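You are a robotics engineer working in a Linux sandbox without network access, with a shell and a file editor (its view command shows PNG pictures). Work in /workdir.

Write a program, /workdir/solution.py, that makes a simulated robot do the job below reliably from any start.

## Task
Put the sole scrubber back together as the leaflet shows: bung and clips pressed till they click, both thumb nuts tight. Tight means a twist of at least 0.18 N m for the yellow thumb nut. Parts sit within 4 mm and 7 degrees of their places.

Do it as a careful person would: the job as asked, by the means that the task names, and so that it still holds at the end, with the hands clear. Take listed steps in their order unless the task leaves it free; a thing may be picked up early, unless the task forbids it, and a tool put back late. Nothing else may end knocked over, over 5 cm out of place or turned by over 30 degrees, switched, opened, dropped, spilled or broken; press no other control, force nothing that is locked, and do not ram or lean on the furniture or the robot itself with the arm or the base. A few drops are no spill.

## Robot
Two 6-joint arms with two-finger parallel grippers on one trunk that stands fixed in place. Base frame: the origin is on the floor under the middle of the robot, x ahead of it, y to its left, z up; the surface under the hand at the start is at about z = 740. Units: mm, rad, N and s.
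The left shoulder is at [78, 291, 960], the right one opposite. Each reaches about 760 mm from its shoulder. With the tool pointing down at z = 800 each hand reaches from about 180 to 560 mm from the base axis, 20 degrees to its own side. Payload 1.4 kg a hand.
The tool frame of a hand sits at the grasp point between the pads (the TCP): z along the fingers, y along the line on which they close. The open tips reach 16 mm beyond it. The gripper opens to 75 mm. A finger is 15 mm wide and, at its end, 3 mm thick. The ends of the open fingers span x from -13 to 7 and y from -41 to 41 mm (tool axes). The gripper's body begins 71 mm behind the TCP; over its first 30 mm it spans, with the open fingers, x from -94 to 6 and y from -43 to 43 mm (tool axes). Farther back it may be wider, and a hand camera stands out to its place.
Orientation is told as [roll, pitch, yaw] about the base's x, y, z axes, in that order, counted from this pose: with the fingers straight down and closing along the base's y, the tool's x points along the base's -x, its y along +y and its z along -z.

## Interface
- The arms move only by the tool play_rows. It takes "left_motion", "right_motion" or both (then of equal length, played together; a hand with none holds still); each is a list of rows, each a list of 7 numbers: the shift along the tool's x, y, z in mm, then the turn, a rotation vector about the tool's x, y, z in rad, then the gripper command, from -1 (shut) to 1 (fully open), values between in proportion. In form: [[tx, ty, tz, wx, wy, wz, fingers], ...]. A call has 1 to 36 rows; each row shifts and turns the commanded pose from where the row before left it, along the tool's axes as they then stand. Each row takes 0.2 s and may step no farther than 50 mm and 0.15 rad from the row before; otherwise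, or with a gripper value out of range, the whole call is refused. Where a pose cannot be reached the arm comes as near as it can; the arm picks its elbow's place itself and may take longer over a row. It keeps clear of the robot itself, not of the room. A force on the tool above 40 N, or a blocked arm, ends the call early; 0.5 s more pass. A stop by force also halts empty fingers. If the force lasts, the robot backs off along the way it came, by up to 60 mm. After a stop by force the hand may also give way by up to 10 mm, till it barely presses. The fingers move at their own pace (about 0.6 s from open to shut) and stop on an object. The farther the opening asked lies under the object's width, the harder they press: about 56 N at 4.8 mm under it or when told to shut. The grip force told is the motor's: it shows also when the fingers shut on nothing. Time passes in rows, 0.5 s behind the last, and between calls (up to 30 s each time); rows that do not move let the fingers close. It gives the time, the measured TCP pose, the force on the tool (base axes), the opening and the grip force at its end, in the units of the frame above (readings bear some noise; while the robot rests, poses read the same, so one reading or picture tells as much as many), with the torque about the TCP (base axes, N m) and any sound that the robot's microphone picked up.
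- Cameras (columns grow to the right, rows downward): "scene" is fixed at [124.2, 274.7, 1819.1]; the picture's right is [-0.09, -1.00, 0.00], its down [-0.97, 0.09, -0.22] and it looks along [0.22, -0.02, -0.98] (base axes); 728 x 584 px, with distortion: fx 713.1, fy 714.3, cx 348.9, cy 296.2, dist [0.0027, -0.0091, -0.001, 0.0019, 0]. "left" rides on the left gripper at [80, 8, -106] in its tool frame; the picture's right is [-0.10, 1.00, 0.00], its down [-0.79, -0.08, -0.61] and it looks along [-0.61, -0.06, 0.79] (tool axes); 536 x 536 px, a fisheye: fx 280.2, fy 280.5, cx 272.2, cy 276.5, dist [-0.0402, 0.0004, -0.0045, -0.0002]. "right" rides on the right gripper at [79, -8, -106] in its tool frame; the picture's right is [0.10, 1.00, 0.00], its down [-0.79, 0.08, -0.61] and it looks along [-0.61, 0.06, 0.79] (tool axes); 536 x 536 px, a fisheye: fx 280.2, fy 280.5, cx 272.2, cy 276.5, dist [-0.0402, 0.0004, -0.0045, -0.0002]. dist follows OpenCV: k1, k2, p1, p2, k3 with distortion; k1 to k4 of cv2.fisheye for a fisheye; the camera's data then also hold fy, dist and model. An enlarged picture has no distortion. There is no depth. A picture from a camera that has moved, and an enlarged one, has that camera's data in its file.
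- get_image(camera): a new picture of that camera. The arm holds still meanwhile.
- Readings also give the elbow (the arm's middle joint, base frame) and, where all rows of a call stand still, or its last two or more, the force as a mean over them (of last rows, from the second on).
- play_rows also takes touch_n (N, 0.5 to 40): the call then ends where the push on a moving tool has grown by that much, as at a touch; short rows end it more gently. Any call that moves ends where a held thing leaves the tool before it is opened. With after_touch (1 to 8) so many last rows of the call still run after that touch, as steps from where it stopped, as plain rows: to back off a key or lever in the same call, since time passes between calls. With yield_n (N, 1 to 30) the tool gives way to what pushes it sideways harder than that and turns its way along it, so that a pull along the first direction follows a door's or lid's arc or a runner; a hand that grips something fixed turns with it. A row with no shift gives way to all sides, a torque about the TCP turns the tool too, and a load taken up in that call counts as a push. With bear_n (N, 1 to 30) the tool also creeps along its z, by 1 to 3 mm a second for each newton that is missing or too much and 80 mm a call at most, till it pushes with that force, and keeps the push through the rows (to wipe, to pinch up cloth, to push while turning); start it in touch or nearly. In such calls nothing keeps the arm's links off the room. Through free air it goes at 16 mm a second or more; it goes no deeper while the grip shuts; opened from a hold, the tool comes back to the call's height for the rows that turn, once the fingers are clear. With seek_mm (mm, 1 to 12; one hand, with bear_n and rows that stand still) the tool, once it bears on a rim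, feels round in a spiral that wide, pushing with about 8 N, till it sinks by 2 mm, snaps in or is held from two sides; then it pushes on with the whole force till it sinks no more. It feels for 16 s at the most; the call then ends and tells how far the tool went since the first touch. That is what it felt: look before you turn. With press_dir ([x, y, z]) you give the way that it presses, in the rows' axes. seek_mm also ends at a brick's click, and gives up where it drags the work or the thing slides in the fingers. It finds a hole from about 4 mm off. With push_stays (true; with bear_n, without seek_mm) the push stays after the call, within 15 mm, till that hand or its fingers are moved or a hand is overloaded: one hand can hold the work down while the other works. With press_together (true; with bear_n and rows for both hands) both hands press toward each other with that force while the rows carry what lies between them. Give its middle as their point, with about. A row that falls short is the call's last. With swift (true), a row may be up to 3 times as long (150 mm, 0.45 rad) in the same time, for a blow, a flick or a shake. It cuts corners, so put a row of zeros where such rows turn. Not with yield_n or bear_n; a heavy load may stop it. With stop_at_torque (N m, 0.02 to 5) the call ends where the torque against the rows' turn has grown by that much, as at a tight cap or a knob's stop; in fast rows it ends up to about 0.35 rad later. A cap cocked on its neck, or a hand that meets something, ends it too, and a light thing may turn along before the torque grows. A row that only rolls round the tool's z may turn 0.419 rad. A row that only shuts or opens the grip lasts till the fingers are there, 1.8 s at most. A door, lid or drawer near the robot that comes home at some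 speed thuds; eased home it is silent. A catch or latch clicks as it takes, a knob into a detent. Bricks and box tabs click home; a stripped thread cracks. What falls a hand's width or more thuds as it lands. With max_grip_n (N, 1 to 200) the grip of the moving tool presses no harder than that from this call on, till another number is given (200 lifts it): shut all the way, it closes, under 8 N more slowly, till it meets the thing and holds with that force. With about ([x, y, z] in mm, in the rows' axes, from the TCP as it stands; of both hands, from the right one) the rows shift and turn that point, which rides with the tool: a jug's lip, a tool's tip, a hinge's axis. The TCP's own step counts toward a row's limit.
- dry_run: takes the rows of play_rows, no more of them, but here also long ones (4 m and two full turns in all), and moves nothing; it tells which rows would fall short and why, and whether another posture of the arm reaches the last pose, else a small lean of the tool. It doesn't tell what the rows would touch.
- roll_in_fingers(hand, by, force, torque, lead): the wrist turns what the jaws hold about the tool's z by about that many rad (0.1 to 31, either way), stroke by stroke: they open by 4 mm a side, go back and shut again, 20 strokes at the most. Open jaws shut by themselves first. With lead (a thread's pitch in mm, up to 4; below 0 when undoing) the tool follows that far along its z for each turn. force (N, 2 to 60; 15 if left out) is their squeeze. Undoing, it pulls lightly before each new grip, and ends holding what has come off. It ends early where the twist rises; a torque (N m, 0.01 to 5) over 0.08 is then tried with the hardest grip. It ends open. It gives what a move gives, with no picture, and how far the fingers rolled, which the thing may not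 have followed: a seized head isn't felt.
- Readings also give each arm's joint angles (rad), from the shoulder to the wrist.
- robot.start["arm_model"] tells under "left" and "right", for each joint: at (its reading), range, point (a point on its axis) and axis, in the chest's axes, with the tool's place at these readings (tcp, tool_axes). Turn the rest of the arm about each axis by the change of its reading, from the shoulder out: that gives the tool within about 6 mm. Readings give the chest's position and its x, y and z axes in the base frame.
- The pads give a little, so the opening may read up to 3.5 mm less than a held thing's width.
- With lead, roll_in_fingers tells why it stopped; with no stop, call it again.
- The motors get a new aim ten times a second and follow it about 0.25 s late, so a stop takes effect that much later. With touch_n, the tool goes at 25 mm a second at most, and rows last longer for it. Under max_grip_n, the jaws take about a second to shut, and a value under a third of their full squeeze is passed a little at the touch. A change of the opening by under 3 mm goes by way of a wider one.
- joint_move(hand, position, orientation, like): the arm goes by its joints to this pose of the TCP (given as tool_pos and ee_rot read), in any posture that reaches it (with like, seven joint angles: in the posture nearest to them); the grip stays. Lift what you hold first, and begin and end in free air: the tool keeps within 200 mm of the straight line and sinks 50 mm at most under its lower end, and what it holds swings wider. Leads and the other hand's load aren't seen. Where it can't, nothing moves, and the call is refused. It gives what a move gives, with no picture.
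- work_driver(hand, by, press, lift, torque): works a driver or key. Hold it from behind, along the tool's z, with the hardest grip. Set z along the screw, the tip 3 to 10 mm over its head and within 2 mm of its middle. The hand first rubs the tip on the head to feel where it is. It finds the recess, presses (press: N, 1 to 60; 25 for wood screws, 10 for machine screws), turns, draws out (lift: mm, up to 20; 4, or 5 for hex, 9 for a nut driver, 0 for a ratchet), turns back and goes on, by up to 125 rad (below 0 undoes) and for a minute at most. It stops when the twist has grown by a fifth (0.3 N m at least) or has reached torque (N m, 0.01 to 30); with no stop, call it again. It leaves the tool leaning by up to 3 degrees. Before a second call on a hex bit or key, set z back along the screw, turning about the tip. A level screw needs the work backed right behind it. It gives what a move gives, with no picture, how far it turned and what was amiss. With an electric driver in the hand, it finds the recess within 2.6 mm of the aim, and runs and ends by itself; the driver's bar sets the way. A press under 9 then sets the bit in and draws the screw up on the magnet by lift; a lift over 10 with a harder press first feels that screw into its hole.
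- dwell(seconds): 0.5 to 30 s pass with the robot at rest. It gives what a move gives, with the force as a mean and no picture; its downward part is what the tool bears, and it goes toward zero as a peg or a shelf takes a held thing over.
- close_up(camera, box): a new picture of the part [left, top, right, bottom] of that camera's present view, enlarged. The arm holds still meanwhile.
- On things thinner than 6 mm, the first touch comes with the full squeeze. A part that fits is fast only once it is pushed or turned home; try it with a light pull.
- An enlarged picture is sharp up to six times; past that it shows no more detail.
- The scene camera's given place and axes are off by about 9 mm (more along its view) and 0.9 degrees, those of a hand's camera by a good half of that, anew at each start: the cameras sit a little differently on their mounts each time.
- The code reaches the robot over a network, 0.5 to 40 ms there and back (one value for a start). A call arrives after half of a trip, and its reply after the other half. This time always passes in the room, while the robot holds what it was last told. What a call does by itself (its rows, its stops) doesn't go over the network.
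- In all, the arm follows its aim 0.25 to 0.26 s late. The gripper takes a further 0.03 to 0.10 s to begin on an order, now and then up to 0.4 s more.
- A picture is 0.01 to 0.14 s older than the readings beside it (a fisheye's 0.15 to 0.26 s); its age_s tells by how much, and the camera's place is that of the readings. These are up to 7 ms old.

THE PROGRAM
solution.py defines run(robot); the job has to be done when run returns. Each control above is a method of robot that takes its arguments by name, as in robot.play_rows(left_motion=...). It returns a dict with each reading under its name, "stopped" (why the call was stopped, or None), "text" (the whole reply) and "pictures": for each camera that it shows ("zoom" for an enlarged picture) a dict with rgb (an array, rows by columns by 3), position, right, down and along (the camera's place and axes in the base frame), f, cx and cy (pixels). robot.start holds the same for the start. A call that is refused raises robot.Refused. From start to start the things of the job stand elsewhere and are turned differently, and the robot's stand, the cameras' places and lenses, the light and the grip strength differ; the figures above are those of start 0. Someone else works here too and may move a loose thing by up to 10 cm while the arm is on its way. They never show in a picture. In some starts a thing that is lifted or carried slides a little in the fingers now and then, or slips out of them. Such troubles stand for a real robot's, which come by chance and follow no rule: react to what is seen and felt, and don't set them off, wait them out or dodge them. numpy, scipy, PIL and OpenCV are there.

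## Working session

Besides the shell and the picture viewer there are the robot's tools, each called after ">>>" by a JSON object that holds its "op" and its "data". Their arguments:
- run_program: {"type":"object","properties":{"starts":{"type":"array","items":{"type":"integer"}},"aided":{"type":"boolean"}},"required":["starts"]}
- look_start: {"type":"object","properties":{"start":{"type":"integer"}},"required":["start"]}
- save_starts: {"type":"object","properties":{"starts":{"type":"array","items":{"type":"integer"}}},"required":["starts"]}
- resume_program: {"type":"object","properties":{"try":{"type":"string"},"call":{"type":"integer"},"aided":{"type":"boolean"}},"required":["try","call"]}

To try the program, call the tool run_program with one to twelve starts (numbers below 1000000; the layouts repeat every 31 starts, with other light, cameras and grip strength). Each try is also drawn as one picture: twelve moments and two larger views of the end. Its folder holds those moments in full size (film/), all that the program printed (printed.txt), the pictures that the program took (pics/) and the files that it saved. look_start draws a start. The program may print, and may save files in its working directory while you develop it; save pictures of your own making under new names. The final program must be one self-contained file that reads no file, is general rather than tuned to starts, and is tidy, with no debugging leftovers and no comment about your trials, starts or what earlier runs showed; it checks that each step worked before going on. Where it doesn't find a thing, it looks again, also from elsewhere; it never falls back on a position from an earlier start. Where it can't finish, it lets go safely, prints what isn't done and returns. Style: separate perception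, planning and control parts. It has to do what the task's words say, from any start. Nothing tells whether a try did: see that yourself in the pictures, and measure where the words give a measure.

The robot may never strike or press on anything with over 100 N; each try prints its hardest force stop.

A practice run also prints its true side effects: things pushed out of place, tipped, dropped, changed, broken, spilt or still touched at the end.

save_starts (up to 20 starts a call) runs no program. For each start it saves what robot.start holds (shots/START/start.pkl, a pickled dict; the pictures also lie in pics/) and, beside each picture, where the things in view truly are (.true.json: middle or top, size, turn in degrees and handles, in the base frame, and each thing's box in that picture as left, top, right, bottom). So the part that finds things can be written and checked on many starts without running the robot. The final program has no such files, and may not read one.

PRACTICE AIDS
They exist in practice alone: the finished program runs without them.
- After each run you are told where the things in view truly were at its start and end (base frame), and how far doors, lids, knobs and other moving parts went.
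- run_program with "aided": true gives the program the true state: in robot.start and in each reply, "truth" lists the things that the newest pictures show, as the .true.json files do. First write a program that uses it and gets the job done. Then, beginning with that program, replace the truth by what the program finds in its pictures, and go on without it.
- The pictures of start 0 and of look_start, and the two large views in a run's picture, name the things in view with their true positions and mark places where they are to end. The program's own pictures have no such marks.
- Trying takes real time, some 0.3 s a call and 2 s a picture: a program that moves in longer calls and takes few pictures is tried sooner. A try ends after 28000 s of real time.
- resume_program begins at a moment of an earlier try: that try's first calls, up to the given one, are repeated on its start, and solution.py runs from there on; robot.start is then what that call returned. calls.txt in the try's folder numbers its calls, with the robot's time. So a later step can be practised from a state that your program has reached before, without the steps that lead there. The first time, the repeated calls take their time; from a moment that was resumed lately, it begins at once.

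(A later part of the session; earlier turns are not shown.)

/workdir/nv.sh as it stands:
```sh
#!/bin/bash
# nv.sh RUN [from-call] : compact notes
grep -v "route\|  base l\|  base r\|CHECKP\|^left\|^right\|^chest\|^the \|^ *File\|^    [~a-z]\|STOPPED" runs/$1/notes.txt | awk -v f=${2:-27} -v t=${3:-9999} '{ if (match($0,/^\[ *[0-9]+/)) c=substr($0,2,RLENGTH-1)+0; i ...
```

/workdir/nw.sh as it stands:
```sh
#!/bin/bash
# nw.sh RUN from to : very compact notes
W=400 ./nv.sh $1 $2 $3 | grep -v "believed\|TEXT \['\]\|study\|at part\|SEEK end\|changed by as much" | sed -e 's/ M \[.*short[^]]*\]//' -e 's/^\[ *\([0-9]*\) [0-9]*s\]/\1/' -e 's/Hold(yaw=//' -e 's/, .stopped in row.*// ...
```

```bash
cd /workdir && cat src/f_models.py src/h_find.py
```

```text
# =============================================================================
# What the things look like
#
# The work frame lies in the middle of the scrubber's top face, with x toward the soap ring and y toward the studs.
# A part's frame lies in the middle of its underside, the roller's in the middle of its axle.
# =============================================================================


@dataclass(frozen=True)
class Colour:
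    """A hue in degrees with its width and usual chroma.

    Without a hue it is darkness below the brightness `strength`, with chroma counting `width` times as brightness.
    """
    hue: float
    width: float
    strength: float


RED, ORANGE, YELLOW = Colour(3, 10, 0.75), Colour(21, 7, 0.85), Colour(45, 7, 0.85)
GREEN, TEAL, BLUE = Colour(155, 12, 0.3), Colour(186, 18, 0.38), Colour(223, 14, 0.25)
WOOD = Colour(33, 7, 0.5)
DARK, BLACK, DULL = Colour(None, 0, 0.75), Colour(None, 1.5, 0.75), Colour(None, 0, 1.6)
ANY = math.nan

TABLE = -72.0
TABLE_HEIGHT = 740.0
BOARD_TOP = TABLE + 9
WELL_Y = -39.0
STUDS = ((-85.0, 50.25), (85.0, 50.25))
STUD_TOP = 72.0
THREAD_LENGTH = 7.0
RING = (113.05, -51.55)
BUTTON = (-113.05, -54.65)
WIDE_OPEN = 75.0

# A finger from tip to root: tool z, x of its back edge, and its inner and outer face's distance from the pad.
FINGER = ((16, -6, 0, 2.5), (0, -20, 0.6, 4.8), (-13, -32, 1, 7.7), (-32, -55, 4, 15), (-45, -80, 5.4, 20.7))
ROLL_AXIS = vec(-44, 0, 0)
PAD = vec(0, 0, 9)


@functools.lru_cache(maxsize=None)
def finger_solids(opening):
    return [Solid([(x, side * (opening / 2 + y), z) for z, back, *faces in pair for x in (7, back) for y in faces], 1, 1)
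            for side in (-1, 1) for pair in zip(FINGER, FINGER[1:])]


@functools.lru_cache(maxsize=None)
def palm_solids(opening):
    carriers = [block((-98, 9), (side * (opening / 2 - 1), side * (opening / 2 + 29)), (-58, -45)) for side in (-1, 1)]
    return carriers + [block((-97, 9), (-47, 47), (-86, -56)), drum(29, (-200, -86), centre=ROLL_AXIS[:2])]


def gripper_solids(opening):
    return finger_solids(round(opening)) + palm_solids(round(opening))


CAMERA_SOLIDS = [block((72, 103), (-23, 23), (-136, -104)), block((-15, 75), (-12, 12), (-135, -95))]
ROLL_MOTOR = block((-141, -70), (-30, 30), (-205, -135))
TRUNK = [block((-75, 152), (-428, 428), (800, 852))] + [drum(48, (852, 1010), centre=(60, y)) for y in (-300, 300)]


def housing(*shades):
    return [block((-137.6, -56), (-87.8, 87.8), (-60, -0.55), *shades),
            block((56, 137.6), (-87.8, 87.8), (-60, -0.55), *shades),
            block((-56, 56), (-87.8, -77.75), (-60, -0.55), *shades),
            block((-56, 56), (0.4, 87.8), (-60, -0.55), *shades)]


SCRUBBER = Shape(TEAL, [
    *housing(1, 0.55),
    block((-138.6, 138.6), (-88.8, 88.8), (TABLE, -60), 0, 0),
    block((-56, 56), (-77.75, 0.4), (-60, -26)),
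    *(block((-39.7, 39.7), (y - 2.05, y + 2.05), (0, 1.7), 0, 0) for y in 17.05 + 16 * np.arange(4)),
    drum(8.7, (0, 4.1), 0, 0, centre=BUTTON),
    drum(21.2, (0, 20.2), 0, 0, centre=RING),
    drum(17.2, (19.2, 20.5), centre=RING),
    *(drum(13.1, (0, 4), 0, ANY, centre=stud) for stud in STUDS),
    *(drum(6, (0, 76), centre=stud) for stud in STUDS),
    *(block((side * 58, side * 82), (-51, -25), (0, 22)) for side in (-1, 1))])

SCRUBBER_BODY = [
    *housing(),
    block((-139, 139), (-89, 89), (TABLE, -52)),
    block((-160, 160), (-13, 13), (TABLE, TABLE + 7)),
    block((-40, 40), (15, 67), (0, 2)),
    drum(12, (0, 7), centre=BUTTON),
    drum(21.2, (0, 20.2), centre=RING),
    *(drum(13.1, (0, 4), centre=stud) for stud in STUDS),
    *(drum(4.75, (0, STUD_TOP), centre=stud) for stud in STUDS),
    *(block((side * x[0], side * x[1]), (WELL_Y - y, WELL_Y + y), z) for side in (-1, 1)
      for x, y, z in (((50, 56), 39, (-52, -35)), ((60, 72), 10, (0, 18)), ((76, 79), 11.5, (0, 15))))]

# The leaflet's frame lies under the middle of its lower edge. Each drawing: middle, half size and darkness.
SHEET = Pose(turn((math.radians(69), 0, 0)), (0, 3, 8))
DRAWINGS = ((-152, 221, 40, 26, 1), (-51, 216, 49, 27, 0.6), (50, 216, 46, 27, 0.6), (151, 214, 36, 24, 0.7),
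            (-151, 127, 36, 24, 0.6), (-50, 124, 32, 21, 0.6), (50, 124, 32, 21, 0.6), (151, 126, 36, 23, 0.6),
            (-100, 47, 43, 28, 1), (102, 45, 53, 33, 1), (-80, 278, 118, 9, 0.6))
LEAFLET_BODY = Solid([(x, y, z) for x in (-214, 214) for y, z in ((-2, 0), (106, 290), (147, 290), (147, 0))])

# The scrubber is screwed to its table, which stands against a wall with a rail.
TABLE_TOP = (-520, 432), (-222, 280)
WALL = [block((-1500, 1500), (280, 500), (TABLE, 1200)), block((-1500, 1500), (195, 280), (260, 340))]

ON_SIDE = turn((0, math.pi / 2, 0))
ON_BACK = turn((math.pi / 2, 0, 0))
ON_HEAD = turn((math.pi, 0, 0))
ROUND = [turn_z(angle) for angle in np.arange(24) * math.pi / 12]
TWO_WAYS = [np.eye(3), turn_z(math.pi)]


@dataclass(eq=False)
class Hold:
    """A way to grip a part: the tool's yaw on it, its width there, and the face that the pads can take.

    The face is a span across and a span of height. The fingertips go down to `tips`; without that, the hold is only
    good for fetching the part.
    """
    yaw: float
    width: float
    across: tuple
    height: tuple
    tips: float = None
    cost: float = 0.0


@dataclass(eq=False)
class Kind:
    """A sort of thing: its looks and body, the turns that leave it alike, the ways it can rest, and its seats.

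    It first meets the scrubber at `entry` above a seat, finds its opening if it is off by less than `play` along x
    and y, and may be pressed on with growing `forces` once it is lower than `inside`.
    """
    name: str
    shape: Shape
    body: list
    alike: list
    rests: list
    holds: tuple = ()
    seats: tuple = ()
    entry: float = 0.0
    inside: float = 0.0
    play: tuple = (1.0, 1.0)
    forces: tuple = (10,)
    clicks: bool = False

    def __post_init__(self):
        self.corners = np.vstack([solid.corners for solid in self.body])
        self.skin = np.vstack([solid.skin(6) for solid in self.body])
        self.middle = (self.corners.min(axis=0) + self.corners.max(axis=0)) / 2
        self.telling = vec(1, 1, 0) if self.alike is ROUND else vec(0, 1, 1) if len(self.alike) > 2 else np.ones(3)

    def resting(self, R, x, y, level):
        """Its pose when turned by R, with its middle over x, y and its lowest point on a level."""
        middle = R @ self.middle
        return Pose(R, (x - middle[0], y - middle[1], level - (self.corners @ R[2]).min()))

    def gap(self, pose, other):
        """Distance and angle between two near poses, leaving out any spin that doesn't show."""
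        angles = rotvec_of(pose.R.T @ other.R) * self.telling
        return np.linalg.norm(pose(self.middle) - other(self.middle)), np.linalg.norm(angles)


def bung():
    solids = [drum(11, (6.8, 20.8), 1, 0.6), drum(11, (20.8, 22), 1, 0.7, top_radius=9.7), drum(6.5, (0, 6.8), 0.6, 0.6)]
    return Kind("drain bung", Shape(RED, solids, True), solids, ROUND, [np.eye(3), ON_SIDE, ON_HEAD],
                holds=(Hold(0, 22, (0, 0), (8, 21), 11),), seats=(upright(0, WELL_Y, -59),), entry=7, inside=12, play=(1, 1), forces=(26, 32), clicks=True)


def sieve():
    solids = [block((-55, 55), (-38, 38), (0, 2)), block((-3, 3), (-15, 15), (2, 16))]
    dots = grid([-5, -4, -3, -2, -1, 1, 2, 3, 4, 5], range(-3, 4), [0]) * 9.17 + (0, 0, 2)
    return Kind("sieve", Dots(DULL, solids, dots, 2.3), solids, TWO_WAYS, [np.eye(3)],
                holds=(Hold(math.pi / 2, 6, (-11, 11), (3, 15), 5),), seats=(upright(0, WELL_Y, -35),), entry=35, inside=29, play=(2.5, 2.5))


def roller():
    bristles = Solid(np.vstack([shaft(23.6, (-46, 46)).corners, shaft(21, (-50, 50)).corners]), 1, 1, fuzz=1.0)
    solids = [bristles, shaft(14, (-51, 51), 1, 1), shaft(4, (-74, -51), 0, 0), shaft(4, (51, 74), 0, 0)]
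    alike = [flip @ turn((angle, 0, 0)) for flip in TWO_WAYS for angle in np.arange(24) * math.pi / 12]
    return Kind("roller brush", Shape(BLUE, solids, True), [shaft(23, (-50.5, 50.5)), shaft(4, (-74.5, 74.5))], alike, [np.eye(3)],
                holds=(Hold(0, 47, (-40, 40), (0, 0), -8), Hold(0, 8, (54, 70), (0, 0), cost=0.5)), seats=(upright(0, WELL_Y, 8),), entry=14, inside=8, play=(1.5, 1.8))


def clip():
    bridge = (-8.6, 8.6), (-14, 14), (18.4, 27.1)
    legs = [block((-8.5, 8.5), (side * 10.15, side * 13.9), (0, 19.6), 0.8, 0.8) for side in (-1, 1)]
    return Kind("axle clip", Shape(ORANGE, [rounded(*bridge, 1.25, 1, 0.8), *legs], True), [block(*bridge), *legs], TWO_WAYS,
                [np.eye(3), ON_SIDE, ON_BACK, ON_HEAD],
                holds=(Hold(0, 28, (-4, 4), (3, 25), 11), Hold(math.pi / 2, 17, (-7, 7), (19, 26), 17.5, 0.3)),
                seats=(upright(-66, WELL_Y, 0), upright(66, WELL_Y, 0)), entry=18, inside=11, play=(3, 0.9), forces=(12, 24, 32), clicks=True)


def brush():
    bristles = Solid(np.vstack([drum(27.8, (7, 48)).corners, drum(25, (3, 52)).corners]), 1, 1, fuzz=1.0)
    solids = [drum(16, (50, 55), 0, 0.5), drum(5.25, (54.5, 55.05), 0.6, 0.6), bristles]
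    return Kind("side brush", Shape(BLACK, solids, edge_colour=DULL), [drum(28, (3, 52)), drum(16, (0, 55))], ROUND,
                [np.eye(3), ON_SIDE],
                holds=(Hold(0, 55, (0, 0), (12, 45), 28), Hold(0, 55, (0, 0), (12, 45), 14, 0.1)), seats=tuple(upright(*stud, 4) for stud in STUDS),
                entry=68, inside=61, play=(1.2, 1.2))


def nut():
    solids = [drum(15, (5, 16), 1, 0.6), drum(4.3, (15.5, 16.05), 0.25, 0.25), drum(9, (0, 5), 0.6, 0.6)]
    return Kind("thumb nut", Shape(YELLOW, solids, True), solids, ROUND, [np.eye(3), ON_SIDE, ON_HEAD],
                holds=(Hold(0, 30, (0, 0), (6, 15), 4.5),), seats=tuple(upright(*stud, 66) for stud in STUDS), entry=6, inside=3.5, play=(0.8, 0.8))


def bottle():
    solids = [drum(17, (0, 3.6), 0.7, 0.7), drum(17.1, (3.6, 57.2), 0.3, 0.3), drum(17, (57.2, 59), 1, 1),
              drum(17, (59, 70.2), 1, 1, top_radius=11.3), drum(11.3, (70.2, 85), 0.3, 0.3)]
    return Kind("soap bottle", Shape(GREEN, solids, True), [drum(17, (0, 62)), drum(11.3, (62, 85))], ROUND,
                [np.eye(3), ON_SIDE], holds=(Hold(0, 34, (0, 0), (15, 56), 38), Hold(0, 22.5, (0, 0), (71, 84), 70, 0.3)), seats=(upright(*RING, 0),),
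                entry=20, inside=14, play=(1, 1))


STEPS = BUNG, SIEVE, ROLLER, CLIP, BRUSH, NUT, BOTTLE = bung(), sieve(), roller(), clip(), brush(), nut(), bottle()


# =============================================================================
# Perception: finding things
# =============================================================================


@dataclass(eq=False)
class Thing:
    """Something that was seen, and how well it matched its kind."""
    kind: Kind
    pose: Pose
    score: float

    @property
    def middle(self):
        return self.pose(self.kind.middle)


class Plan:
    """A patch of a surface as a grid of points, onto which the images of several shots are laid."""

    def __init__(self, shots, x, y, step, lay):
        self.shots, self.step = shots, step
        columns, rows = np.arange(*x, step), np.arange(*y, step)
        self.points = lay(grid(columns, rows, [0]).reshape(len(columns), len(rows), 3))

    def blend(self, image_of):
        """The mean of the shots' images, the near and steep ones counting most, and where any shows the ground."""
        total, weight = np.zeros(self.points.shape[:2], np.float32), np.zeros(self.points.shape[:2], np.float32)
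        for shot in self.shots:
            values, seen = shot.look_up(image_of(shot), self.points)
            worth = seen * view_worth(shot, self.points)
            total, weight = total + worth * values, weight + worth
        return total / (weight + 1e-6), weight > 0.01

    def peaks(self, shape, size, count):
        """Places where a shape's stain stands out in a patch of about that size, the clearest first."""
        values, seen = self.blend(shape.stain)
        inner, outer, cover = (cv2.GaussianBlur(np.float32(image), (0, 0), share * size / self.step)
                               for image, share in ((values, 0.3), (values, 0.8), (seen, 0.8)))
        standout = (inner - outer / np.maximum(cover, 0.3)) * seen
        tops = np.nonzero((standout == ndimage.maximum_filter(standout, round(size / self.step))) & (standout > 0.06))
        return self.points[tops][np.argsort(-standout[tops])[:count]]


def view_worth(shot, points):
    """How well a shot would show things at some points: the nearer and the steeper, the better."""
    offset = shot.eye - points
    distance = np.linalg.norm(offset, axis=-1)
    return np.minimum(shot.view.focal[0] / distance, 1.5) ** 2 * (offset[..., 2] / distance) ** 2


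def find_scrubber(shot):
    """A first guess of the scrubber's pose, with its studs away from the origin, and its likeness."""
    best = Pose(), -1.0
    for x, y, _ in Plan([shot], (100, 1000), (-900, 900), 20, upright(0, 0, -15)).peaks(SCRUBBER, 220, 2):
        poses = [upright(x, y, 0, math.atan2(y, x) - math.pi / 2 + yaw) for yaw in both_ways(1.4, 0.14)]
        pose, _ = search([shot], SCRUBBER, poses, level_shifts(72, 12), 400)
        found = search([shot], SCRUBBER, [pose.turned(UP * yaw) for yaw in both_ways(0.1, 0.05)], level_shifts(12, 4), 900)
        best = max(best, found, key=score_of)
    return best


def fit_scrubber(shot, doubt, lean=0.06):
    """Fits the scrubber, which may lie `doubt` rad off its place as the camera sees it."""
    start, radii = Pose(), (10, 6, 4, 3)
    if doubt > 0.015:
        start, radii = search_round_eye(shot, SCRUBBER, start, min(2.5 * doubt, 0.16))[0], (16, 10, 6, 4, 3)
    return fit_shape(shot, SCRUBBER, start, spread_of((lean, lean, 0.06), 15.0), radii)


def find_leaflet(shots):
    """The leaflet's pose behind the scrubber, and its likeness."""
    step, half = 5, 600
    sheet = Plan([], (-210, 211), (0, 298), step, Pose()).points
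    stamp = np.float32(sum(ink * np.all(np.abs(sheet[..., :2] - (x, y)) < (w, h), axis=-1) for x, y, w, h, ink in DRAWINGS))

    def match(plane):
        dark, seen = Plan(shots, (-half, half), (0, 298), step, plane @ SHEET).blend(lambda shot: shot.image(DULL))
        ink = cv2.morphologyEx(np.float32(np.where(seen, dark, 1)), cv2.MORPH_TOPHAT, np.ones((15, 15), np.uint8)) * seen
        scores = cv2.matchTemplate(np.minimum(ink, 0.3), stamp, cv2.TM_CCOEFF_NORMED)[:, 0]
        return plane @ upright(scores.argmax() * step - half + 210, 0, 0), scores.max()

    pose, _ = max((match(upright(-150, y, TABLE)) for y in range(60, 220, 10)), key=score_of)
    planes = [pose @ upright(0, y, 0, yaw) for y, yaw in grid(both_ways(8, 4), both_ways(0.09, 0.03))]
    return max(map(match, planes), key=score_of)


def find_board(plan):
    """The draining board's solids: the wooden patch nearest to the scrubber, if there is one."""
    wooden = plan.blend(lambda shot: shot.image(WOOD, 1))[0] > 0.45
    labels, count = ndimage.label(ndimage.binary_opening(wooden, iterations=2))
    patches = [plan.points[labels == label] for label in range(1, count + 1)]
    patches = [patch for patch in patches if len(patch) * plan.step ** 2 > 5000]
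    if not patches:
        return []
    patch = min(patches, key=lambda patch: np.linalg.norm(patch.mean(axis=0)))
    middle, size, angle = cv2.minAreaRect(np.float32(patch[:, :2]))
    outline = cv2.boxPoints((middle, (size[0] + plan.step, size[1] + plan.step), angle))
    return [Solid([(x, y, z) for x, y in outline for z in (TABLE, BOARD_TOP - 2)])]


def match_rest(shot, kind, rest, place, level, reach):
    """The likeliest pose for a thing that rests one way within reach of a place, and its likeness."""
    if isinstance(kind.shape, Dots):
        plane = upright(*place[:2], level)
        pose, _ = kind.shape.search(shot, plane, 0.6 * kind.shape.size + reach, np.arange(0, math.pi, 0.07), 1.5)
        pose, score = kind.shape.search(shot, pose, 0.6 * kind.shape.size, both_ways(0.05, 0.02), 1.0)
        return pose, min(score / 0.8, 1)
    on_end = abs(rest[2, 2]) > 0.5
    yaws = ROUND if not on_end else ROUND[:1] if kind.alike is ROUND else ROUND[:12]
    step = max(kind.shape.size / 16, reach / 5)
    poses = [kind.resting(yaw @ rest, *place[:2], level) for yaw in yaws]
    pose, _ = search([shot], kind.shape, poses, level_shifts(reach, step), 200)
    poses = [pose.turned(UP * yaw, pose(kind.middle)) for yaw in (both_ways(0.17, 0.085) if len(yaws) > 1 else [0])]
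    return search([shot], kind.shape, poses, level_shifts(step, step / 3), 600)


def identify(shots, kind, place, level, reach):
    """The likeliest way for a thing of a kind to rest within reach of a place, going by the best two of some shots."""
    best = None
    for rest in kind.rests:
        found = sorted((match_rest(shot, kind, rest, place, level, reach) for shot in shots), key=score_of, reverse=True)
        score = np.mean([score for _, score in found[:2]]) - 0.05 * (rest is not kind.rests[0])
        if best is None or score > best.score:
            best = Thing(kind, found[0][0], score)
        if best.score > 0.84 or best.score < 0.3:
            break
    return best


def best_shots(shots, place, size, count):
    """The shots that show most of a thing of some size at a place, and show it best."""
    around = place + grid(*[(-size / 2, size / 2)] * 2, (0, size / 2))
    worth = [shot.look_up(shot.view.rgb, around)[1].mean() ** 3 * view_worth(shot, place) for shot in shots]
    return [shots[index] for index in np.argsort(worth)[::-1][:count] if worth[index] > 0.1 * max(worth)]


def fit_part(shot, kind, guess, tight, loose, reach=(5, 5, 3.5)):
    """Fits a part near a guess, with the looser of two spreads only where that plainly does better."""
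    start = kind.shape.nearby(shot, [guess], reach)
    near, far = (fit_shape(shot, kind.shape, guess, spread, (9, 6, 4.5, 3.5, 3), start) for spread in (tight, loose))
    return far if far.share > near.share + 0.05 else near


def fit_resting(shot, kind, guess):
    """Fits a part that rests on its level, or leans a little."""
    axes = guess.R.T
    return fit_part(shot, kind, guess, spread_of((0.004, 0.004, 0.15), (5, 5, 2.5), axes), spread_of(0.15, 6, axes))


def fit_any_rest(shot, kind, guesses, level):
    """Fits a part near some guesses; if none does well, also as it might rest there in other ways."""
    def merit(fit):
        return fit.share + 0.1 * (fit.pose.lean < 0.3)

    best = max((fit_resting(shot, kind, guess) for guess in guesses), key=merit)
    if merit(best) > 0.8 or len(kind.rests) == 1:
        return best
    others = [match_rest(shot, kind, rest, best.pose(kind.middle), level, 8)[0] for rest in kind.rests]
    return max([best] + [fit_resting(shot, kind, guess) for guess in others], key=merit)


def fit_held(shot, kind, tool, grip):
    """Fits a part between the fingers, where it may have slid; `grip` is its pose in the tool's frame."""
    guess, axes = tool @ grip, grip.R.T
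    tight, loose = spread_of(0.005, (2, 1, 2), axes), spread_of((0.04, 0.15, 0.04), (4, 1, 4), axes)
    fit = fit_part(shot, kind, guess, tight, loose)
    if fit.share < 0.9:
        swung = [guess.turned(tool.R[:, 1] * angle, tool(PAD)) for angle in both_ways(0.6, 0.1)]
        slid = kind.shape.nearby(shot, swung, (2, 16, 10.5))
        other = fit_part(shot, kind, slid, loose, loose)
        fit = other if other.share > fit.share + 0.04 else fit
    return fit


def fit_seated(shot, kind, seat):
    """Fits a part that should sit in its seat."""
    return fit_part(shot, kind, seat, spread_of(0.01, 0.8), spread_of(0.15, 6))


class World:
    """What is known of the table: the leaflet, the board, the loose things and the parts that sit in their seats.

    It also keeps the things that a close look didn't bear out, and the tool poses that were tried in vain.
    """

    def __init__(self):
        self.leaflet = [([LEAFLET_BODY], upright(x, 100, TABLE)) for x in (-150, -350)]
        self.board, self.loose, self.doubted, self.seated, self.in_vain = [], [], [], [], []

    def take_stock(self, shots):
        """Notes all that some shots show. Unless it is found, the leaflet is taken to be wherever it might stand."""
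        leaflet, score = find_leaflet([shot.behind([(SCRUBBER_BODY, Pose())]) for shot in shots])
        note("leaflet", leaflet.p, round(math.degrees(leaflet.yaw)), round(score, 2))  #DEV
        if score > 0.45:
            self.leaflet = [([LEAFLET_BODY], leaflet)]
        shots = [shot.behind(self.screens()) for shot in shots]
        self.board = find_board(self.plan(shots, BOARD_TOP - TABLE))
        for kind in STEPS:
            self.take_in(shots, kind)

    def free_seats(self, kind):
        return [seat for seat in kind.seats if not any(taken is seat for _, taken in self.seated)]

    def credit(self, thing):
        """A thing's score, less for each time that a close look didn't find it there."""
        misses = [old for old in self.doubted if old.kind is thing.kind and old.pose.gap(thing.pose)[0] < 15]
        return thing.score - 0.15 * len(misses)

    def candidates(self, kind):
        """The loose things of a kind, the surest first."""
        return sorted((thing for thing in self.loose if thing.kind is kind), key=lambda thing: -self.credit(thing))

    def lacks(self, kind):
        """Whether fewer things of a kind are surely known than are still needed."""
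        return sum(self.credit(thing) > 0.7 for thing in self.candidates(kind)) < len(self.free_seats(kind))

    def level_at(self, places):
        """The height of what a thing would rest on at some places."""
        x, y = np.abs(places[..., 0]), places[..., 1]
        level = np.full(x.shape, TABLE)
        for board in self.board:
            level[board.depth(places * (1, 1, 0) + UP * (TABLE + 3)) < 0] = BOARD_TOP
        level[(x < 138) & (np.abs(y) < 88)] = 0
        level[(x < 56) & (np.abs(y - WELL_Y) < 39)] = -52 if self.free_seats(SIEVE) else -33
        return level

    def assembled(self):
        return [(kind.body, seat) for kind, seat in self.seated]

    def screens(self):
        return [(SCRUBBER_BODY, Pose()), *self.leaflet, *self.assembled()]

    def bodies(self, without=None):
        things = [thing for kind in STEPS for thing in self.candidates(kind)[:len(self.free_seats(kind))]]
        return [(thing.kind.body, thing.pose) for thing in things if thing is not without]

    def obstacles(self, without=None):
        return [(self.board + WALL, Pose()), *self.screens(), *self.bodies(without)]

    def plan(self, shots, height):
        return Plan(shots, *TABLE_TOP, 4.0, lambda places: places + UP * (self.level_at(places)[..., None] + height))

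    def take_in(self, shots, kind):
        """Notes the things of a kind that some shots show, in place of those that were known there."""
        size = np.median(kind.shape.high - kind.shape.low)
        heights = (60, 20) if kind is BOTTLE else (kind.resting(np.eye(3), 0, 0, 3)(kind.middle)[2],)
        seen = []
        for place in np.vstack([self.plan(shots, height).peaks(kind.shape, size, len(kind.seats) + 3) for height in heights]):
            clearest = best_shots(shots, place, size, 3)
            if clearest:
                seen.append(identify(clearest, kind, place, self.level_at(place), 0.3 * kind.shape.size + 5))
        self.loose = [thing for thing in self.loose
                      if thing.kind is not kind or not any(in_plain_sight(shot, thing) for shot in shots)]
        for thing in seen:
            self.note(thing)

    def note(self, new):
        """Keeps a thing, unless something that matches better stands in its place, or a seated part."""
        def near(middle):
            return np.linalg.norm((middle - new.middle)[:2]) < 0.5 * new.kind.shape.size + 5

        twins = [old for old in self.candidates(new.kind) if near(old.middle)]
        in_seat = any(near(seat.p) for kind, seat in self.seated if kind is new.kind)
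        if new.score > 0.62 and on_table(new.middle) and not in_seat and all(new.score > old.score - 0.03 for old in twins):
            self.loose = [thing for thing in self.loose if thing not in twins] + [new]


def on_table(places, margin=0.0):
    low, high = np.transpose(TABLE_TOP)
    return np.all((places[..., :2] > low + margin) & (places[..., :2] < high - margin), axis=-1)


def in_plain_sight(shot, thing):
    corners = thing.pose(thing.kind.corners[thing.kind.corners[:, 2] > thing.kind.middle[2]])
    seen = shot.view.inside(shot.view.project(corners), 25) & ~shot.hides(corners, 6.0)
    return seen.all() and view_worth(shot, thing.middle) > 0.4
```

```bash
cd /workdir && cat exp/harness.py build.py; ls runs | tail -14
```

```text
# ---- development harness ----
import pickle, time, traceback, os, copy
np.set_printoptions(precision=2, suppress=True, linewidth=200)
T0 = time.time()
DEV = dict(robot=None, n=0, images=True)


def note(*a):
    r = DEV["robot"]
    with open("notes.txt", "a") as f:
        print(f"[{r.calls if r else 0:4d} {time.time() - T0:4.0f}s]", *a, file=f)


def _dot(im, p, col, r=14):
    if np.abs(p).max() < 5000:
        cv2.circle(im, tuple(map(int, np.round(p * 16))), r, col, -1, cv2.LINE_AA, 4)


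def save_overlay(name, shot, edges=(), wires=()):
    if not DEV["images"]:
        return
    im = shot.view.rgb.copy()
    for solids, pose in wires:
        eye = pose.inv()(shot.eye)
        P = np.vstack([s.outline(eye, 3 / shot.scale(pose(solids[0].middle)))[0] for s in solids])
        ok = cast(solids, eye, unit(P - eye))[0] > np.linalg.norm(P - eye, axis=1) - 1.0
        for p in shot.view.project(pose(P[ok])):
            _dot(im, p, (255, 0, 255), 8)
    for shape, pose in edges:
        e = shape.match(shot, pose, 3.5)
        for p, w, x, rr in zip(shot.view.project(pose(e.points)), e.weights, e.expected, e.misfit(pose)):
            _dot(im, p, (0, 255, 0) if w > .3 * x and abs(rr) < 1.4 else (255, 0, 0))
    os.makedirs("dbg", exist_ok=True)
    DEV["n"] += 1
    cv2.imwrite(f"dbg/{DEV['robot'].calls:03d}_{DEV['n']:03d}_{name}.jpg", im[:, :, ::-1])


def show_scrubber(station, capture, shot, fit, used):
    note("  base", capture.hand, "share %.2f amount %d" % (fit.share, fit.amount), used, np.degrees(fit.pose.twist[:3]), fit.pose.p,
         "chi %.1f" % station.calibration.last[1] if used else "")
    save_overlay("base", shot, [(SCRUBBER, fit.pose)])


def show_part(name, shot, kind, fit, guess, wires=()):
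    d = (guess.inv() @ fit.pose).twist
    note("  " + name, kind.name, "share %.2f amount %d" % (fit.share, fit.amount), np.degrees(guess.R @ d[:3]), guess.R @ d[3:])
    save_overlay(name, shot, [(kind.shape, fit.pose)], wires)
    keep_shot(name, shot, kind=kind, fit=fit.pose, guess=guess, tool=shot.screens[0][1])


def state(st, arm, held, turned, tag):
    part = arm.tool @ held.grip
    note("   ", tag, "off", part.p - turned.p, "rot", np.degrees(rotvec_of(part.R @ turned.R.T)), "F", arm.reply[arm.hand + "_force"], "M", arm.reply[arm.hand + "_moment"], "open", arm.opening, "short", np.degrees(arm.aim - arm.joints), arm.sounds)


def true_of(word):
    return [{k: t[k] for k in t if k in ("centre", "yaw", "tilt", "foot_top_z", "size")} for t in DEV.get("truth", []) if word in t["name"]]


def show_world(st, shots, kinds=STEPS):
    for k in kinds:
        note(k.name, *[f"{t.middle[:2].round()} yaw {math.degrees(t.pose.yaw):.0f} lean {math.degrees(t.pose.lean):.0f} s {t.score:.2f};" for t in st.world.candidates(k)])
    save_overlay("world", shots[0], wires=st.world.bodies() + ([(st.world.board, Pose())] if st.world.board else []) + st.world.leaflet[:1])


class Recorder:
    """Counts calls and keeps the replies without their pixels."""

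    def __init__(self, robot, calls=0):
        self.robot, self.calls, self.log = robot, calls, []
        self.start, self.Refused = robot.start, robot.Refused

    def __getattr__(self, name):
        def call(**kw):
            if name == "dry_run":
                self.calls += 1
                reply = self.robot.dry_run(**kw)
                self.log.append((self.calls, name, {}, {**reply, "pictures": {}}))
                "short" in reply["text"] and note("SHORT", reply["text"][:260])
                return reply
            self.calls += 1
            try:
                began = time.time()
                reply = getattr(self.robot, name)(**kw)
                reply["real_s"] = time.time() - began
            except self.Refused as e:
                note("REFUSED", name, e)
                raise
            light = {k: v for k, v in reply.items() if k != "pictures"}
            light["pictures"] = {c: {**p, "rgb": cv2.imencode(".png", p["rgb"], [cv2.IMWRITE_PNG_COMPRESSION, 1])[1]} for c, p in reply.get("pictures", {}).items()}
            self.log.append((self.calls, name, kw, light))
            if reply.get("stopped"):
                note("STOPPED", reply["stopped"])
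            if reply.get("truth"):
                DEV["truth"] = reply["truth"]
            extra = [l for l in reply["text"].split("\n") if "out of reach" in l or not l.startswith(("left", "right", "time_s", "chest", "stops so", "truth"))]
            if extra and name not in ("get_image", "close_up"):
                note("TEXT", extra, {k: v for k, v in reply.items() if not k.startswith(("left", "right", "time_s", "chest", "text", "pictures", "stopped", "truth", "real_s"))})
            return reply
        return call

    def save(self):
        pickle.dump(dict(start=self.start, log=self.log), open("log.pkl", "wb"))


def _shared():
    names = {"robot": DEV["robot"]}
    for i, k in enumerate(STEPS):
        names[f"kind{i}"] = k
        names.update({f"seat{i}_{j}": s for j, s in enumerate(k.seats)})
        names.update({f"hold{i}_{j}": s for j, s in enumerate(k.holds)})
    names.update({n: v for n, v in globals().items() if isinstance(v, (type, Solid))})
    return names


def checkpoint(name, *state, quiet=False):
    ids = {id(v): n for n, v in _shared().items()}

    class P(pickle.Pickler):
        def persistent_id(self, obj):
            return ids.get(id(obj))

        def reducer_override(self, obj):
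            if id(type(obj)) in ids and not isinstance(obj, type) and type(obj).__module__ == Pose.__module__:
                return object.__new__, (type(obj),), obj.__dict__
            return NotImplemented
    os.makedirs("ck", exist_ok=True)
    P(open(f"ck/{DEV['robot'].calls:03d}_{name}.pkl", "wb")).dump(state)
    quiet or note("CHECKPOINT", name)


def restore(path):
    names = _shared()

    class U(pickle.Unpickler):
        def persistent_load(self, n):
            return names.get(n)
    return U(open(path, "rb")).load()


def harnessed(body, calls=0):
    def run(robot):
        DEV["robot"] = robot = Recorder(robot, calls)
        try:
            body(robot)
        except Exception:
            note(traceback.format_exc())
            print(traceback.format_exc()[-600:])
        finally:
            robot.save()
            note("end")
    return run


def keep_shot(name, shot, **more):
    """Saves a placed shot for offline work."""
    view = copy.copy(shot.view)
    view.rgb = cv2.imencode(".png", view.rgb, [cv2.IMWRITE_PNG_COMPRESSION, 1])[1]
    checkpoint("shot_" + name, Shot(view, shot.white, shot.screens), more, quiet=True)


BASES = [(452, 192), (376, 47), (358, 447), (484, 36), (396, 56), (472, 200), (480, 316), (505, 177), (468, -20), (412, 64), (524, 84), (476, 4), (404, 192), (456, 312), (520, 44), (448, -308), (400, 324), (532, -92), (532, 28), (472, -112), (376, 156), (408, 140), (468, -108), (477, -36), (460, 96), (504, 60), (464, -336), (444, 216), (524, 152), (432, 108), (416, -48)]


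def layout_of(st):
    return int(np.argmin(np.linalg.norm(np.array(BASES) - st.calibration.state[:2], axis=1)))


def tell_truth(st, kind):
    S = st.calibration.stand()
    for t in DEV.get("truth", []):
        if t["name"].split()[-2:] == kind.name.split()[-2:] or kind is SIEVE and "sieve" in t["name"]:
            note("    TRUE", S(vec(*t["centre"])), "yaw %.0f" % (t["yaw"] + math.degrees(S.yaw)), "tilt", t["tilt"], t["foot_top_z"], {k: v for k, v in t.items() if k not in ("name", "centre", "yaw", "tilt", "foot_top_z", "size", "box", "boxes")})


def log_stroke(st, arm, tool, tag):
    S = st.calibration.stand()
    near = [t for t in DEV.get("truth", []) if "nut" in t["name"] and np.linalg.norm(S(vec(*t["centre"]))[:2] - tool(PAD)[:2]) < 15]
    note("  ", tag, (near[0]["yaw"], near[0]["centre"][2]) if near else "", "lag %.1f" % np.degrees(rotvec_of(arm.tool.R @ tool.R.T))[2], "off", (arm.tool(PAD) - tool(PAD)).round(1),
         "F", vec(*arm.reply[arm.hand + "_force"]).round(), "Mz", arm.twist, "open", arm.opening, "grip", arm.reply[arm.hand + "_grasp_force"], "fr", np.degrees(arm.friction), arm.sounds[-2:])
"""build.py [exp/main.py]: development build with harness;  build.py final: the plain program."""
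import sys,glob,os,re
head=open('/workdir/src/0_head.py').read() if os.path.exists('/workdir/src/0_head.py') else ''
text=head+''.join(open(f).read() for f in sorted(glob.glob('/workdir/src/[a-x]_*.py')))
if sys.argv[1:]==['final']:
    text=''.join(l for l in (text+open('/workdir/src/z_main.py').read()).splitlines(True) if not l.rstrip().endswith('#DEV'))
else:
    if os.path.exists('/workdir/src/z_main.py'): text+=open('/workdir/src/z_main.py').read()
    text+=open('/workdir/exp/harness.py').read()
    text+=open(sys.argv[1]).read() if len(sys.argv)>1 else '\n\nrun = harnessed(run)\n'
open('/workdir/solution.py','w').write(text)
017_start29
018_start1
019_start101
019_start102
019_start105
019_start107
019_start112
019_start116
019_start120
019_start123
019_start96
019_start97
019_start98
019_start99
```

```bash
cd /workdir && W=300 ./ins.sh 019_start107 019_start112 019_start116 019_start120 019_start123 019_start105 019_start99
```

```text
== 019_start107
39 bung: E(-0.1,0.4,6.4) P3:6.4 P26:-4.4* done 0.96 [0.4, 0.4, 0.5]
77 sieve: E(-1.8,3.8,23.2) P3:0 done 1.00 [-1.1, 1.0, 0.0]
115 brush: E(0.2,0.3,7.4) P3:6.6 P10:2.5 done 0.66 [-0.0, 0.1, 0.2]
153 clip: E(2.3,-0.4,6) P3:-1.2* POP done 0.79 [1.4, -0.1, -0.8]
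191 clip: POP E(2.4,0.1,6.5) P3:-1.1* POP done 0.83 [1.3, 0.2, -0.8]
233 clip: POP E(2.8,2.6,16.9) E(2.4,-1,16.7) E(3.5,2.8,17.3) E(2,-1.5,16.8) E(2.2,2,16.6) E(2.7,0.5,8.4) P3:-1.6* done 0.84 [1.2, 0.5, -0.5]
345 clip: E(-3.1,-0.1,8.8) P3:-0.5* done 0.72 [-0.9, -0.2, -0.0]
386 brush: E(0.5,-1.9,54.8) P3:0 done 0.50 [0.1, -0.1, 0.6]
428 brush: E(-3.3,7.7,69.1) E(-0.8,0.5,60.2) P3:0.2 done 0.50 [-0.6, 0.1, 1.1]
488 nut: E(-0.3,0.3,0.5) P3:0.1 done 0.81 [-0.4, 0.1, 0.8] Sright/16/3.3/tilt/52.0 done 0.77 [-0.4, -0.1, 4.3] STOP:the torque gre T1.5/0.17 T1.4/0.13 T1.5/0.11 T1.4/0.19 T1.5/0.32 T1.7/0.31 T2.0/0.39 T2.3/0.56 T2.7/0.54 done 0.89 [-0.1, -0.1, 0.3]
640 nut: setdown
672 nut:
677 nut:
680 nut: E(1.1,3.1,5.6) E(0.2,-0.6,1.1) P3:0.3 done 0.81 [0.3, 0.1, 1.2] Sleft/17/3.1/tilt/45.0 done 0.88 [0.1, -0.4, 4.6] STOP:the torque gre T1.0/0.08 T1.1/0.13 T1.1/0.21 T1.3/0.41 T1.8/0.36 T2.2/0.41 T2.1/0.51 T2.6/0.62 done 0.96 [-0.6, 0.2, 0.3]
838 bottle: E(0.1,0.2,9.6) P3:0 done 0.72 [-0.0, -0.6, 0.2]
== 019_start112
39 bung: E(0,0.3,5.8) P3:5.5 P26:-6.4* SHORT done 0.92 [-0.8, 0.4, -0.1]
81 sieve: E(0.7,3.6,24.5) P3:0.7 done 1.00 [0.8, 1.1, -0.0]
123 brush:
146 brush: E(0.9,-0.8,6.7) P3:0.8 done 0.78 [0.0, 0.4, 0.2]
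188 clip: E(1.7,0.6,9.3) P3:0.3* POP done 0.82 [-0.0, -0.4, -0.6]
232 clip: POP E(2.8,0.7,8.5) P3:-0.2* done 0.75 [-0.5, -0.2, -0.2]
272 clip:
296 clip:
299 clip:
317 clip:
339 clip: setdown
375 clip: E(-2.7,0.2,11.3) E(-2.1,-0.5,7.6) P3:-0.1* done 0.77 [-1.0, -0.3, -0.6]
425 brush: E(0.2,-0.2,57.4) P3:0.9 done 0.55 [-0.6, -0.3, 0.3]
463 brush: E(-1.2,3.3,67.9) E(0.8,-1.1,57.3) P3:-0.1 done 0.54 [-0.3, 0.2, 0.4]
513 nut: E(-0.3,0.9,0.1) P3:0.6 done 0.77 [-0.6, 0.4, 0.5] Sright/17/2.7/tilt/22.0 done 0.88 [-0.4, -0.1, 4.2] STOP:the torque gre T1.8/0.17 T2.0/0.24 T2.6/0.36 T2.6/0.37 T3.4/0.46 T3.6/0.54 done 0.77 [-0.9, -0.0, 0.3]
665 nut: E(-0.8,1.4,5.3) E(0.4,-0.5,0.8) P3:0.6 done 0.84 [-0.1, 0.3, 0.6] Sleft/17/3.3/tilt/60.0 done 0.71 [0.6, 0.1, 5.0] STOP:the torque gre T0.7/0.1 T1.0/0.12 T1.1/0.07 T1.3/0.2 T1.4/0.22 T1.6/0.23 T2.0/0.31 T2.3/0.5 T2.4/0.5 STOP:the torque gre T1.1/0.23 T1.4/0.09 T1.3/0.34 T2.0/0.75 T2.2/0.63 
870 bottle: E(-0.5,1.3,10.7) P3:0.3 done 0.85 [-0.2, -0.5, -0.1]
== 019_start116
39 bung: E(0,0.4,5.6) P3:5.6 P26:-3.2* done 0.98 [-0.3, 1.3, 0.2]
79 sieve: E(-2.3,4.6,22.4) P3:-0.4 done 1.00 [-1.3, 1.3, -0.1]
117 brush: E(-0.9,-0.1,3.9) P3:-0.4 done 0.76 [-0.1, -0.0, 0.0]
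159 clip: setdown
193 clip: E(-2.6,0.1,7.7) P3:0.7* POP done 0.75 [-0.3, -0.4, 0.6]
233 clip: POP E(-3.7,0.7,6.4) P3:0.3* done 0.71 [-0.5, -0.2, 0.3]
273 clip:
294 clip: setdown
326 clip: E(2.5,-0.5,17.3) E(1.2,-0.3,4.3) P3:-1.3* done 0.81 [1.0, 0.5, -0.2]
378 brush: E(-0.4,0.9,60.1) P3:-0.1 done 0.53 [-0.2, -0.1, 0.6]
418 brush: E(0.4,-0.3,56.8) P3:-1.9 done 0.52 [-0.1, -0.1, 0.3]
454 nut: E(-0.9,0.8,0.2) P3:0.6 done 0.75 [-0.4, 0.5, 0.7] Sright/17/2.8/tilt/22.0 done 0.79 [-0.3, -0.2, 4.3] STOP:the torque gre T0.6/0.02 T0.6/-0.01 T1.6/0.15 T1.7/0.2 T2.0/0.23 T2.4/0.35 T2.8/0.39 T3.0/0.47 T3.5/0.53 done 0.79 [-0.5, -0.1, 0.7]
606 nut: E(-0.1,0.4,-0) P3:-0 done 0.77 [-0.2, 0.3, 0.5] Sleft/17/2.9/tilt/30.0 done 0.85 [-0.3, -0.0, 4.5] STOP:the torque gre T1.5/0.19 T1.7/0.27 T1.8/0.32 T2.2/0.38 T2.3/0.4 T2.6/0.54 done 0.90 [-0.6, 0.3, 0.2]
758 bottle: E(0.2,-0.2,9.6) P3:-0.1 done 0.82 [0.0, -0.8, 0.3]
== 019_start120
36 bung: E(0.8,3.4,7.4) P3:7.6 P26:4.3 E(-0.3,1.1,6.4) P3:5.7 P26:-2.9* done 0.97 [-0.4, 0.7, 0.2]
94 sieve: E(-1.6,1.4,26.6) P3:0.3 done 1.00 [-0.6, 0.9, -0.2]
132 brush: E(-0.9,0.9,5.4) P3:0.4 done 0.79 [-2.2, 0.2, 1.0]
168 clip: E(-2.8,0.3,7.5) P3:-0.6* done 0.84 [0.6, 0.7, -0.3]
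206 clip: setdown
236 clip: E(1.5,0.5,6) P3:-0.5* POP done 0.84 [0.6, 0.7, 0.7]
270 clip: E(1.8,0.3,6.4) P3:-0.7* POP done 0.80 [0.8, 0.8, 0.5]
304 clip: E(2.4,1.6,17) E(3,0,7.4) P3:-0.7* done 0.78 [-0.7, -0.2, -0.8]
350 brush: E(0.7,-1.4,54.7) P3:-0.1 done 0.50 [-0.4, -0.1, 0.2]
392 brush: E(-0.1,-0.5,58.9) P3:-0.8 done 0.51 [-0.3, 0.1, 0.7]
432 nut: E(0.6,0.9,5.2) E(0.1,0.4,2.4) P3:0.6 done 0.78 [-0.3, 0.4, -0.2] Sleft/17/2.6/tilt/15.0 done 0.86 [-0.7, -0.1, 4.2] STOP:the torque gre T1.2/0.15 T1.3/0.21 T1.7/0.25 T2.3/0.27 T2.9/0.36 T3.2/0.44 T3.6/0.56 done 0.78 [-0.5, -0.1, 0.5]
590 nut: E(-0.4,0.7,0.5) P3:0.2 done 0.91 [-0.1, 0.0, 1.0] Sleft/17/2.8/tilt/30.0 done 0.82 [-1.4, -1.6, 3.8] STOP:the torque gre T1.3/0.17 T1.2/0.16 T1.3/0.24 T1.8/0.22 T2.3/0.32 T2.8/0.52 done 0.91 [-0.2, 0.0, 0.3]
742 bottle: E(0.7,0.8,10.9) P3:0.8 done 0.82 [-1.2, -1.6, 1.0]
== 019_start123
39 bung: E(1.2,1.2,6.3) P3:6.5 P26:-4.3* done 0.95 [0.6, 0.2, 0.5]
79 sieve: E(-3.3,10.1,35.5) E(-2.2,3.8,25.7) P3:0.8 done 0.83 [-2.7, 9.8, -2.4]
129 sieve: E(0.6,3.7,24.5) P3:0.2 done 1.00 [0.7, 0.7, -0.1]
167 brush: E(0.8,0,2.9) P3:0.8 done 0.78 [-2.1, -0.1, 0.5]
210 clip: setdown
244 clip: E(2.1,0.4,7.4) P3:-0.9* POP done 0.81 [0.3, 0.6, 0.8]
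278 clip: E(1.8,-0.8,17.3) E(0.2,3,17.3) E(2.6,-0.3,5.7) P3:-0.3* done 0.81 [-0.6, -0.3, -1.3]
346 clip: setdown
380 clip: E(-3.5,3.2,16.8) E(-3,-0.3,7.3) P3:-0.4* done 0.82 [-0.6, -0.3, -0.4]
430 brush: E(-0.2,0.5,57.9) P3:0.6 done 0.59 [0.0, -0.1, 0.7]
470 brush: E(-1.1,-0.2,54.9) P3:0.8 done 0.51 [-0.2, -0.0, 0.8]
514 nut: E(-0.5,2.1,6.1) E(-0.3,0.3,0.8) P3:0.4 done 0.74 [-0.2, 0.5, 0.7] Sright/17/2.6/tilt/15.0 done 0.76 [-0.1, -0.2, 4.4] STOP:the torque gre T1.3/0.09 T1.6/0.12 T2.2/0.19 T2.3/0.29 T3.0/0.34 T3.2/0.4 T3.6/0.47 T3.8/0.55 done 0.77 [-0.6, -0.0, 0.5]
686 nut: E(-0.5,-0,0.8) P3:1.1 done 0.73 [-0.7, -0.4, 0.4] Sleft/17/2.8/tilt/22.0 done 0.89 [-0.7, 0.2, 4.7] STOP:the torque gre T0.8/0.09 T1.4/0.19 T1.8/0.2 T1.8/0.3 T2.5/0.36 T3.0/0.44 T2.6/0.5 T3.7/0.5 T4.0/0.62 done 0.85 [-0.0, 0.4, 0.3]
846 bottle: E(0,0.1,9.3) P3:0.4 done 0.75 [0.4, -0.4, 0.1]
== 019_start105
39 bung: E(0.5,0.6,5.1) P3:5.2 P26:-2.6* done 0.97 [-0.2, 0.6, 0.1]
79 sieve:
85 sieve:
120 sieve:
== 019_start99
36 bung: E(-0.5,1.4,6) P3:6 P26:-1.4* done 0.97 [0.7, 0.2, 0.8]
78 sieve: E(-2,1,27.7) P3:2.1 done 1.00 [-1.1, 1.2, -0.0]
114 brush: E(0.3,0.8,11.1) E(-1.1,1,5.5) P3:3.1 P10:1.9 done 0.75 [0.1, 0.5, 0.1]
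174 clip: E(-1.9,0.9,7.2) P3:-0.5* done 0.83 [0.7, 0.8, -0.1]
212 clip: E(2.5,-0,7) P3:1.4* done 0.94 [-2.7, -0.2, 0.1]
248 brush: E(-0.3,-0.4,57.8) P3:0.9 done 0.52 [-0.1, 0.1, 0.7]
282 brush:
286 brush:
307 brush:
328 brush: setdown
362 brush: E(0.6,1.7,68.5) E(0.2,-0.5,58.4) P3:0.8 done 0.54 [-0.1, 0.2, 0.5]
414 nut: E(-0.5,0,0.9) P3:0.7 done 0.85 [-0.4, 0.7, 0.8] Sleft/17/2.6/tilt/15.0 done 0.89 [-0.2, -0.1, 4.5] STOP:the torque gre T1.6/0.16 T1.9/0.26 T2.4/0.31 T3.0/0.33 T3.5/0.42 T3.9/0.57 done 0.77 [-0.4, 0.1, 0.1]
568 nut:
572 nut:
593 nut:
```

```bash
cd /workdir && WW=170 ./nw.sh 019_start101 155 290
```

```text
155 done roller brush share 0.73 amount 72 [-0.01 0.03 -0.07] [-0.09 0.74 -0. ]
155 TRUE [ -1.08 -42.58 8.82] yaw 0 tilt 79 [792.0, 848.0]
155 PLAN axle clip [ -74.21 -118.89 -58.45] cost 1.0 ('left', -30, 48.0, 28) [-66. -39. 0.]
155 PLAN axle clip [ 132. -166.89 -58.45] cost 0.1 ('right', 15, 48.0, 28) [ 66. -39. 0.]
161 rest axle clip share 0.77 amount 174 [-0.04 0.03 -5.24] [-1.8 0.34 -1.31]
166 gripped 26.9 of 28 [-0.33 0.62 0.05] 51.4
174 held axle clip share 0.80 amount 124 [ 0.06 -0.49 -1.07] [ 0.88 -1.08 1.45]
182 settled off [ 0.73 -0.04 19.14] rot [-0.06 -0.37 0.03] F [1.8, 1.7, -0.1] []
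184 entered off [-2.24 0.33 7.63] rot [ 0.01 -0.17 0.05] F [-0.2, -0.8, 0.1] []
186 TEXT ['heard: snap']
186 pressed 3 off [ 1.22 0.63 -0.52] rot [0.15 0.06 0.19] F [0.5, 2.9, 4.4] ['snap']
191 TEXT ['heard: pop']
193 done axle clip share 0.71 amount 151 [ 0.01 -0.03 0.17] [-0.39 -0.45 -0.02]
193 TRUE [ 66. -43.57 14.43] yaw 181 tilt 0 [812.0, 839.0]
193 PLAN axle clip [ 65.6 -39.45 13.53] cost 0.2 ('right', 15, 48.0, 28) [ 66. -39. 0.]
193 PLAN axle clip [ -74.21 -118.89 -58.45] cost 1.0 ('left', -30, 48.0, 28) [-66. -39. 0.]
197 rest axle clip share 0.77 amount 130 [-0.41 -2.21 1.1 ] [ 0.07 -0.35 -0.37]
208 TEXT ['heard: snap']
208 gripped 26.9 of 28 [-0.41 -1.14 -0.09] 51.1
212 TEXT ['heard: pop']
216 held axle clip share 0.81 amount 108 [-0.03 1.56 -0.13] [-1.26 -0.79 -0.03]
220 settled off [-0.18 0.09 21.69] rot [-0.02 -0. -0.06] F [0.4, 0.6, 0.6] ['snap', 'pop', 'snap', 'pop']
222 entered off [-2.15 -0.35 15.4 ] rot [ 0.18 0.12 -0.06] F [1.1, -0.5, 2.1] ['snap', 'pop', 'snap', 'pop']
234 settled off [-0.71 0.35 21.53] rot [0.11 0.24 0.05] F [1.5, 1.4, 0.0] ['snap', 'pop', 'snap', 'pop']
236 entered off [-1.55 -0.79 5.78] rot [-0.6 -0.18 -0.04] F [1.1, 1.1, 1.5] ['snap', 'pop', 'snap', 'pop']
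238 TEXT ['heard: snap']
238 pressed 3 off [ 0.26 -0.14 -1.06] rot [-0.14 -0.01 0.48] F [0.2, 2.3, 5.1] ['snap']
243 TEXT ['heard: pop']
245 done axle clip share 0.78 amount 126 [-0.47 -2.24 0.11] [-0.13 -0.83 -0.19]
245 TRUE [ 65.9 -42.51 14.46] yaw 180 tilt 0 [812.0, 839.0]
245 PLAN axle clip [ 65.34 -39.72 13.35] cost 0.2 ('right', 15, 48.0, 28) [ 66. -39. 0.]
245 PLAN axle clip [ -74.21 -118.89 -58.45] cost 1.0 ('left', -30, 48.0, 28) [-66. -39. 0.]
249 rest axle clip share 0.75 amount 135 [-0.06 -0.03 -5. ] [-0.93 -0. -0.91]
258 TEXT ['heard: snap']
258 gripped 26.9 of 28 [-0.88 -0.8 -1.76] 51.2
262 TEXT ['heard: pop']
266 held axle clip share 0.84 amount 114 [ 0.13 -0.61 -0.33] [ 0.37 -0.81 -0.64]
274 settled off [ 0.69 -0.92 21.01] rot [-0.15 0. -0.06] F [0.1, -0.8, 0.1] ['snap', 'pop', 'snap', 'pop']
276 entered off [-3.3 2.31 17.79] rot [ 0.47 0.17 -0.02] F [2.1, -0.3, 7.2] ['snap', 'pop', 'snap', 'pop']
284 settled off [-0.2 -0.24 22.09] rot [-0.12 0.15 -0.11] F [-1.5, 0.1, 0.9] ['snap', 'pop', 'snap', 'pop']
286 entered off [-1.89 -0.55 5.97] rot [ 0.03 0.04 -0.1 ] F [0.9, -0.2, 0.9] ['snap', 'pop', 'snap', 'pop']
288 TEXT ['heard: snap']
288 pressed 3 off [-0.06 0.51 0. ] rot [0.14 0.21 0.26] F [1.0, 5.3, 3.5] ['snap']
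```

```bash
cd /workdir && cat > t64.py <<'EOF'
import pickle,sys,glob,numpy as np,math
np.set_printoptions(precision=2,suppress=True,linewidth=200)
for run in sys.argv[1:]:
    L=pickle.load(open(f'runs/{run}/log.pkl','rb'))
    tr0=L['start']['truth']
    if run==sys.argv[1]: print([ (t['name']) for t in tr0]); print([t for t in tr0 if 'clip' in t['name']][0]); print([t for t in tr0 if 'scrubber' in t['name']][0])
    print('==',run)
EOF
python3 t64.py 019_start101; ls runs/019_start101; cat runs/019_start101/printed.txt | head -30
```

```text
['steel sieve', 'blue roller brush', 'green soap bottle', 'black side brush', 'black side brush', 'red drain bung', 'orange axle clip', 'yellow thumb nut', 'orange axle clip', 'yellow thumb nut', 'wooden draining board']
{'name': 'orange axle clip', 'centre': [304.0, -142.0, 753.0], 'size': [17.0, 28.0, 27.0], 'yaw': 75.0, 'tilt': 0, 'foot_top_z': [740.0, 767.0]}
calls.txt
ck
dbg
film
film.png
log.pkl
notes.txt
pics
printed.txt
solution.pyTraceback (most recent call last):
  File "/workdir/t64.py", line 6, in <module>
    if run==sys.argv[1]: print([ (t['name']) for t in tr0]); print([t for t in tr0 if 'clip' in t['name']][0]); print([t for t in tr0 if 'scrubber' in t['name']][0])
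                                                                                                                      ~~~~~~~~~~~~~~~~~~~~~~~~~~~~~~~~~~~~~~~~~~~^^^
IndexError: list index out of range
```

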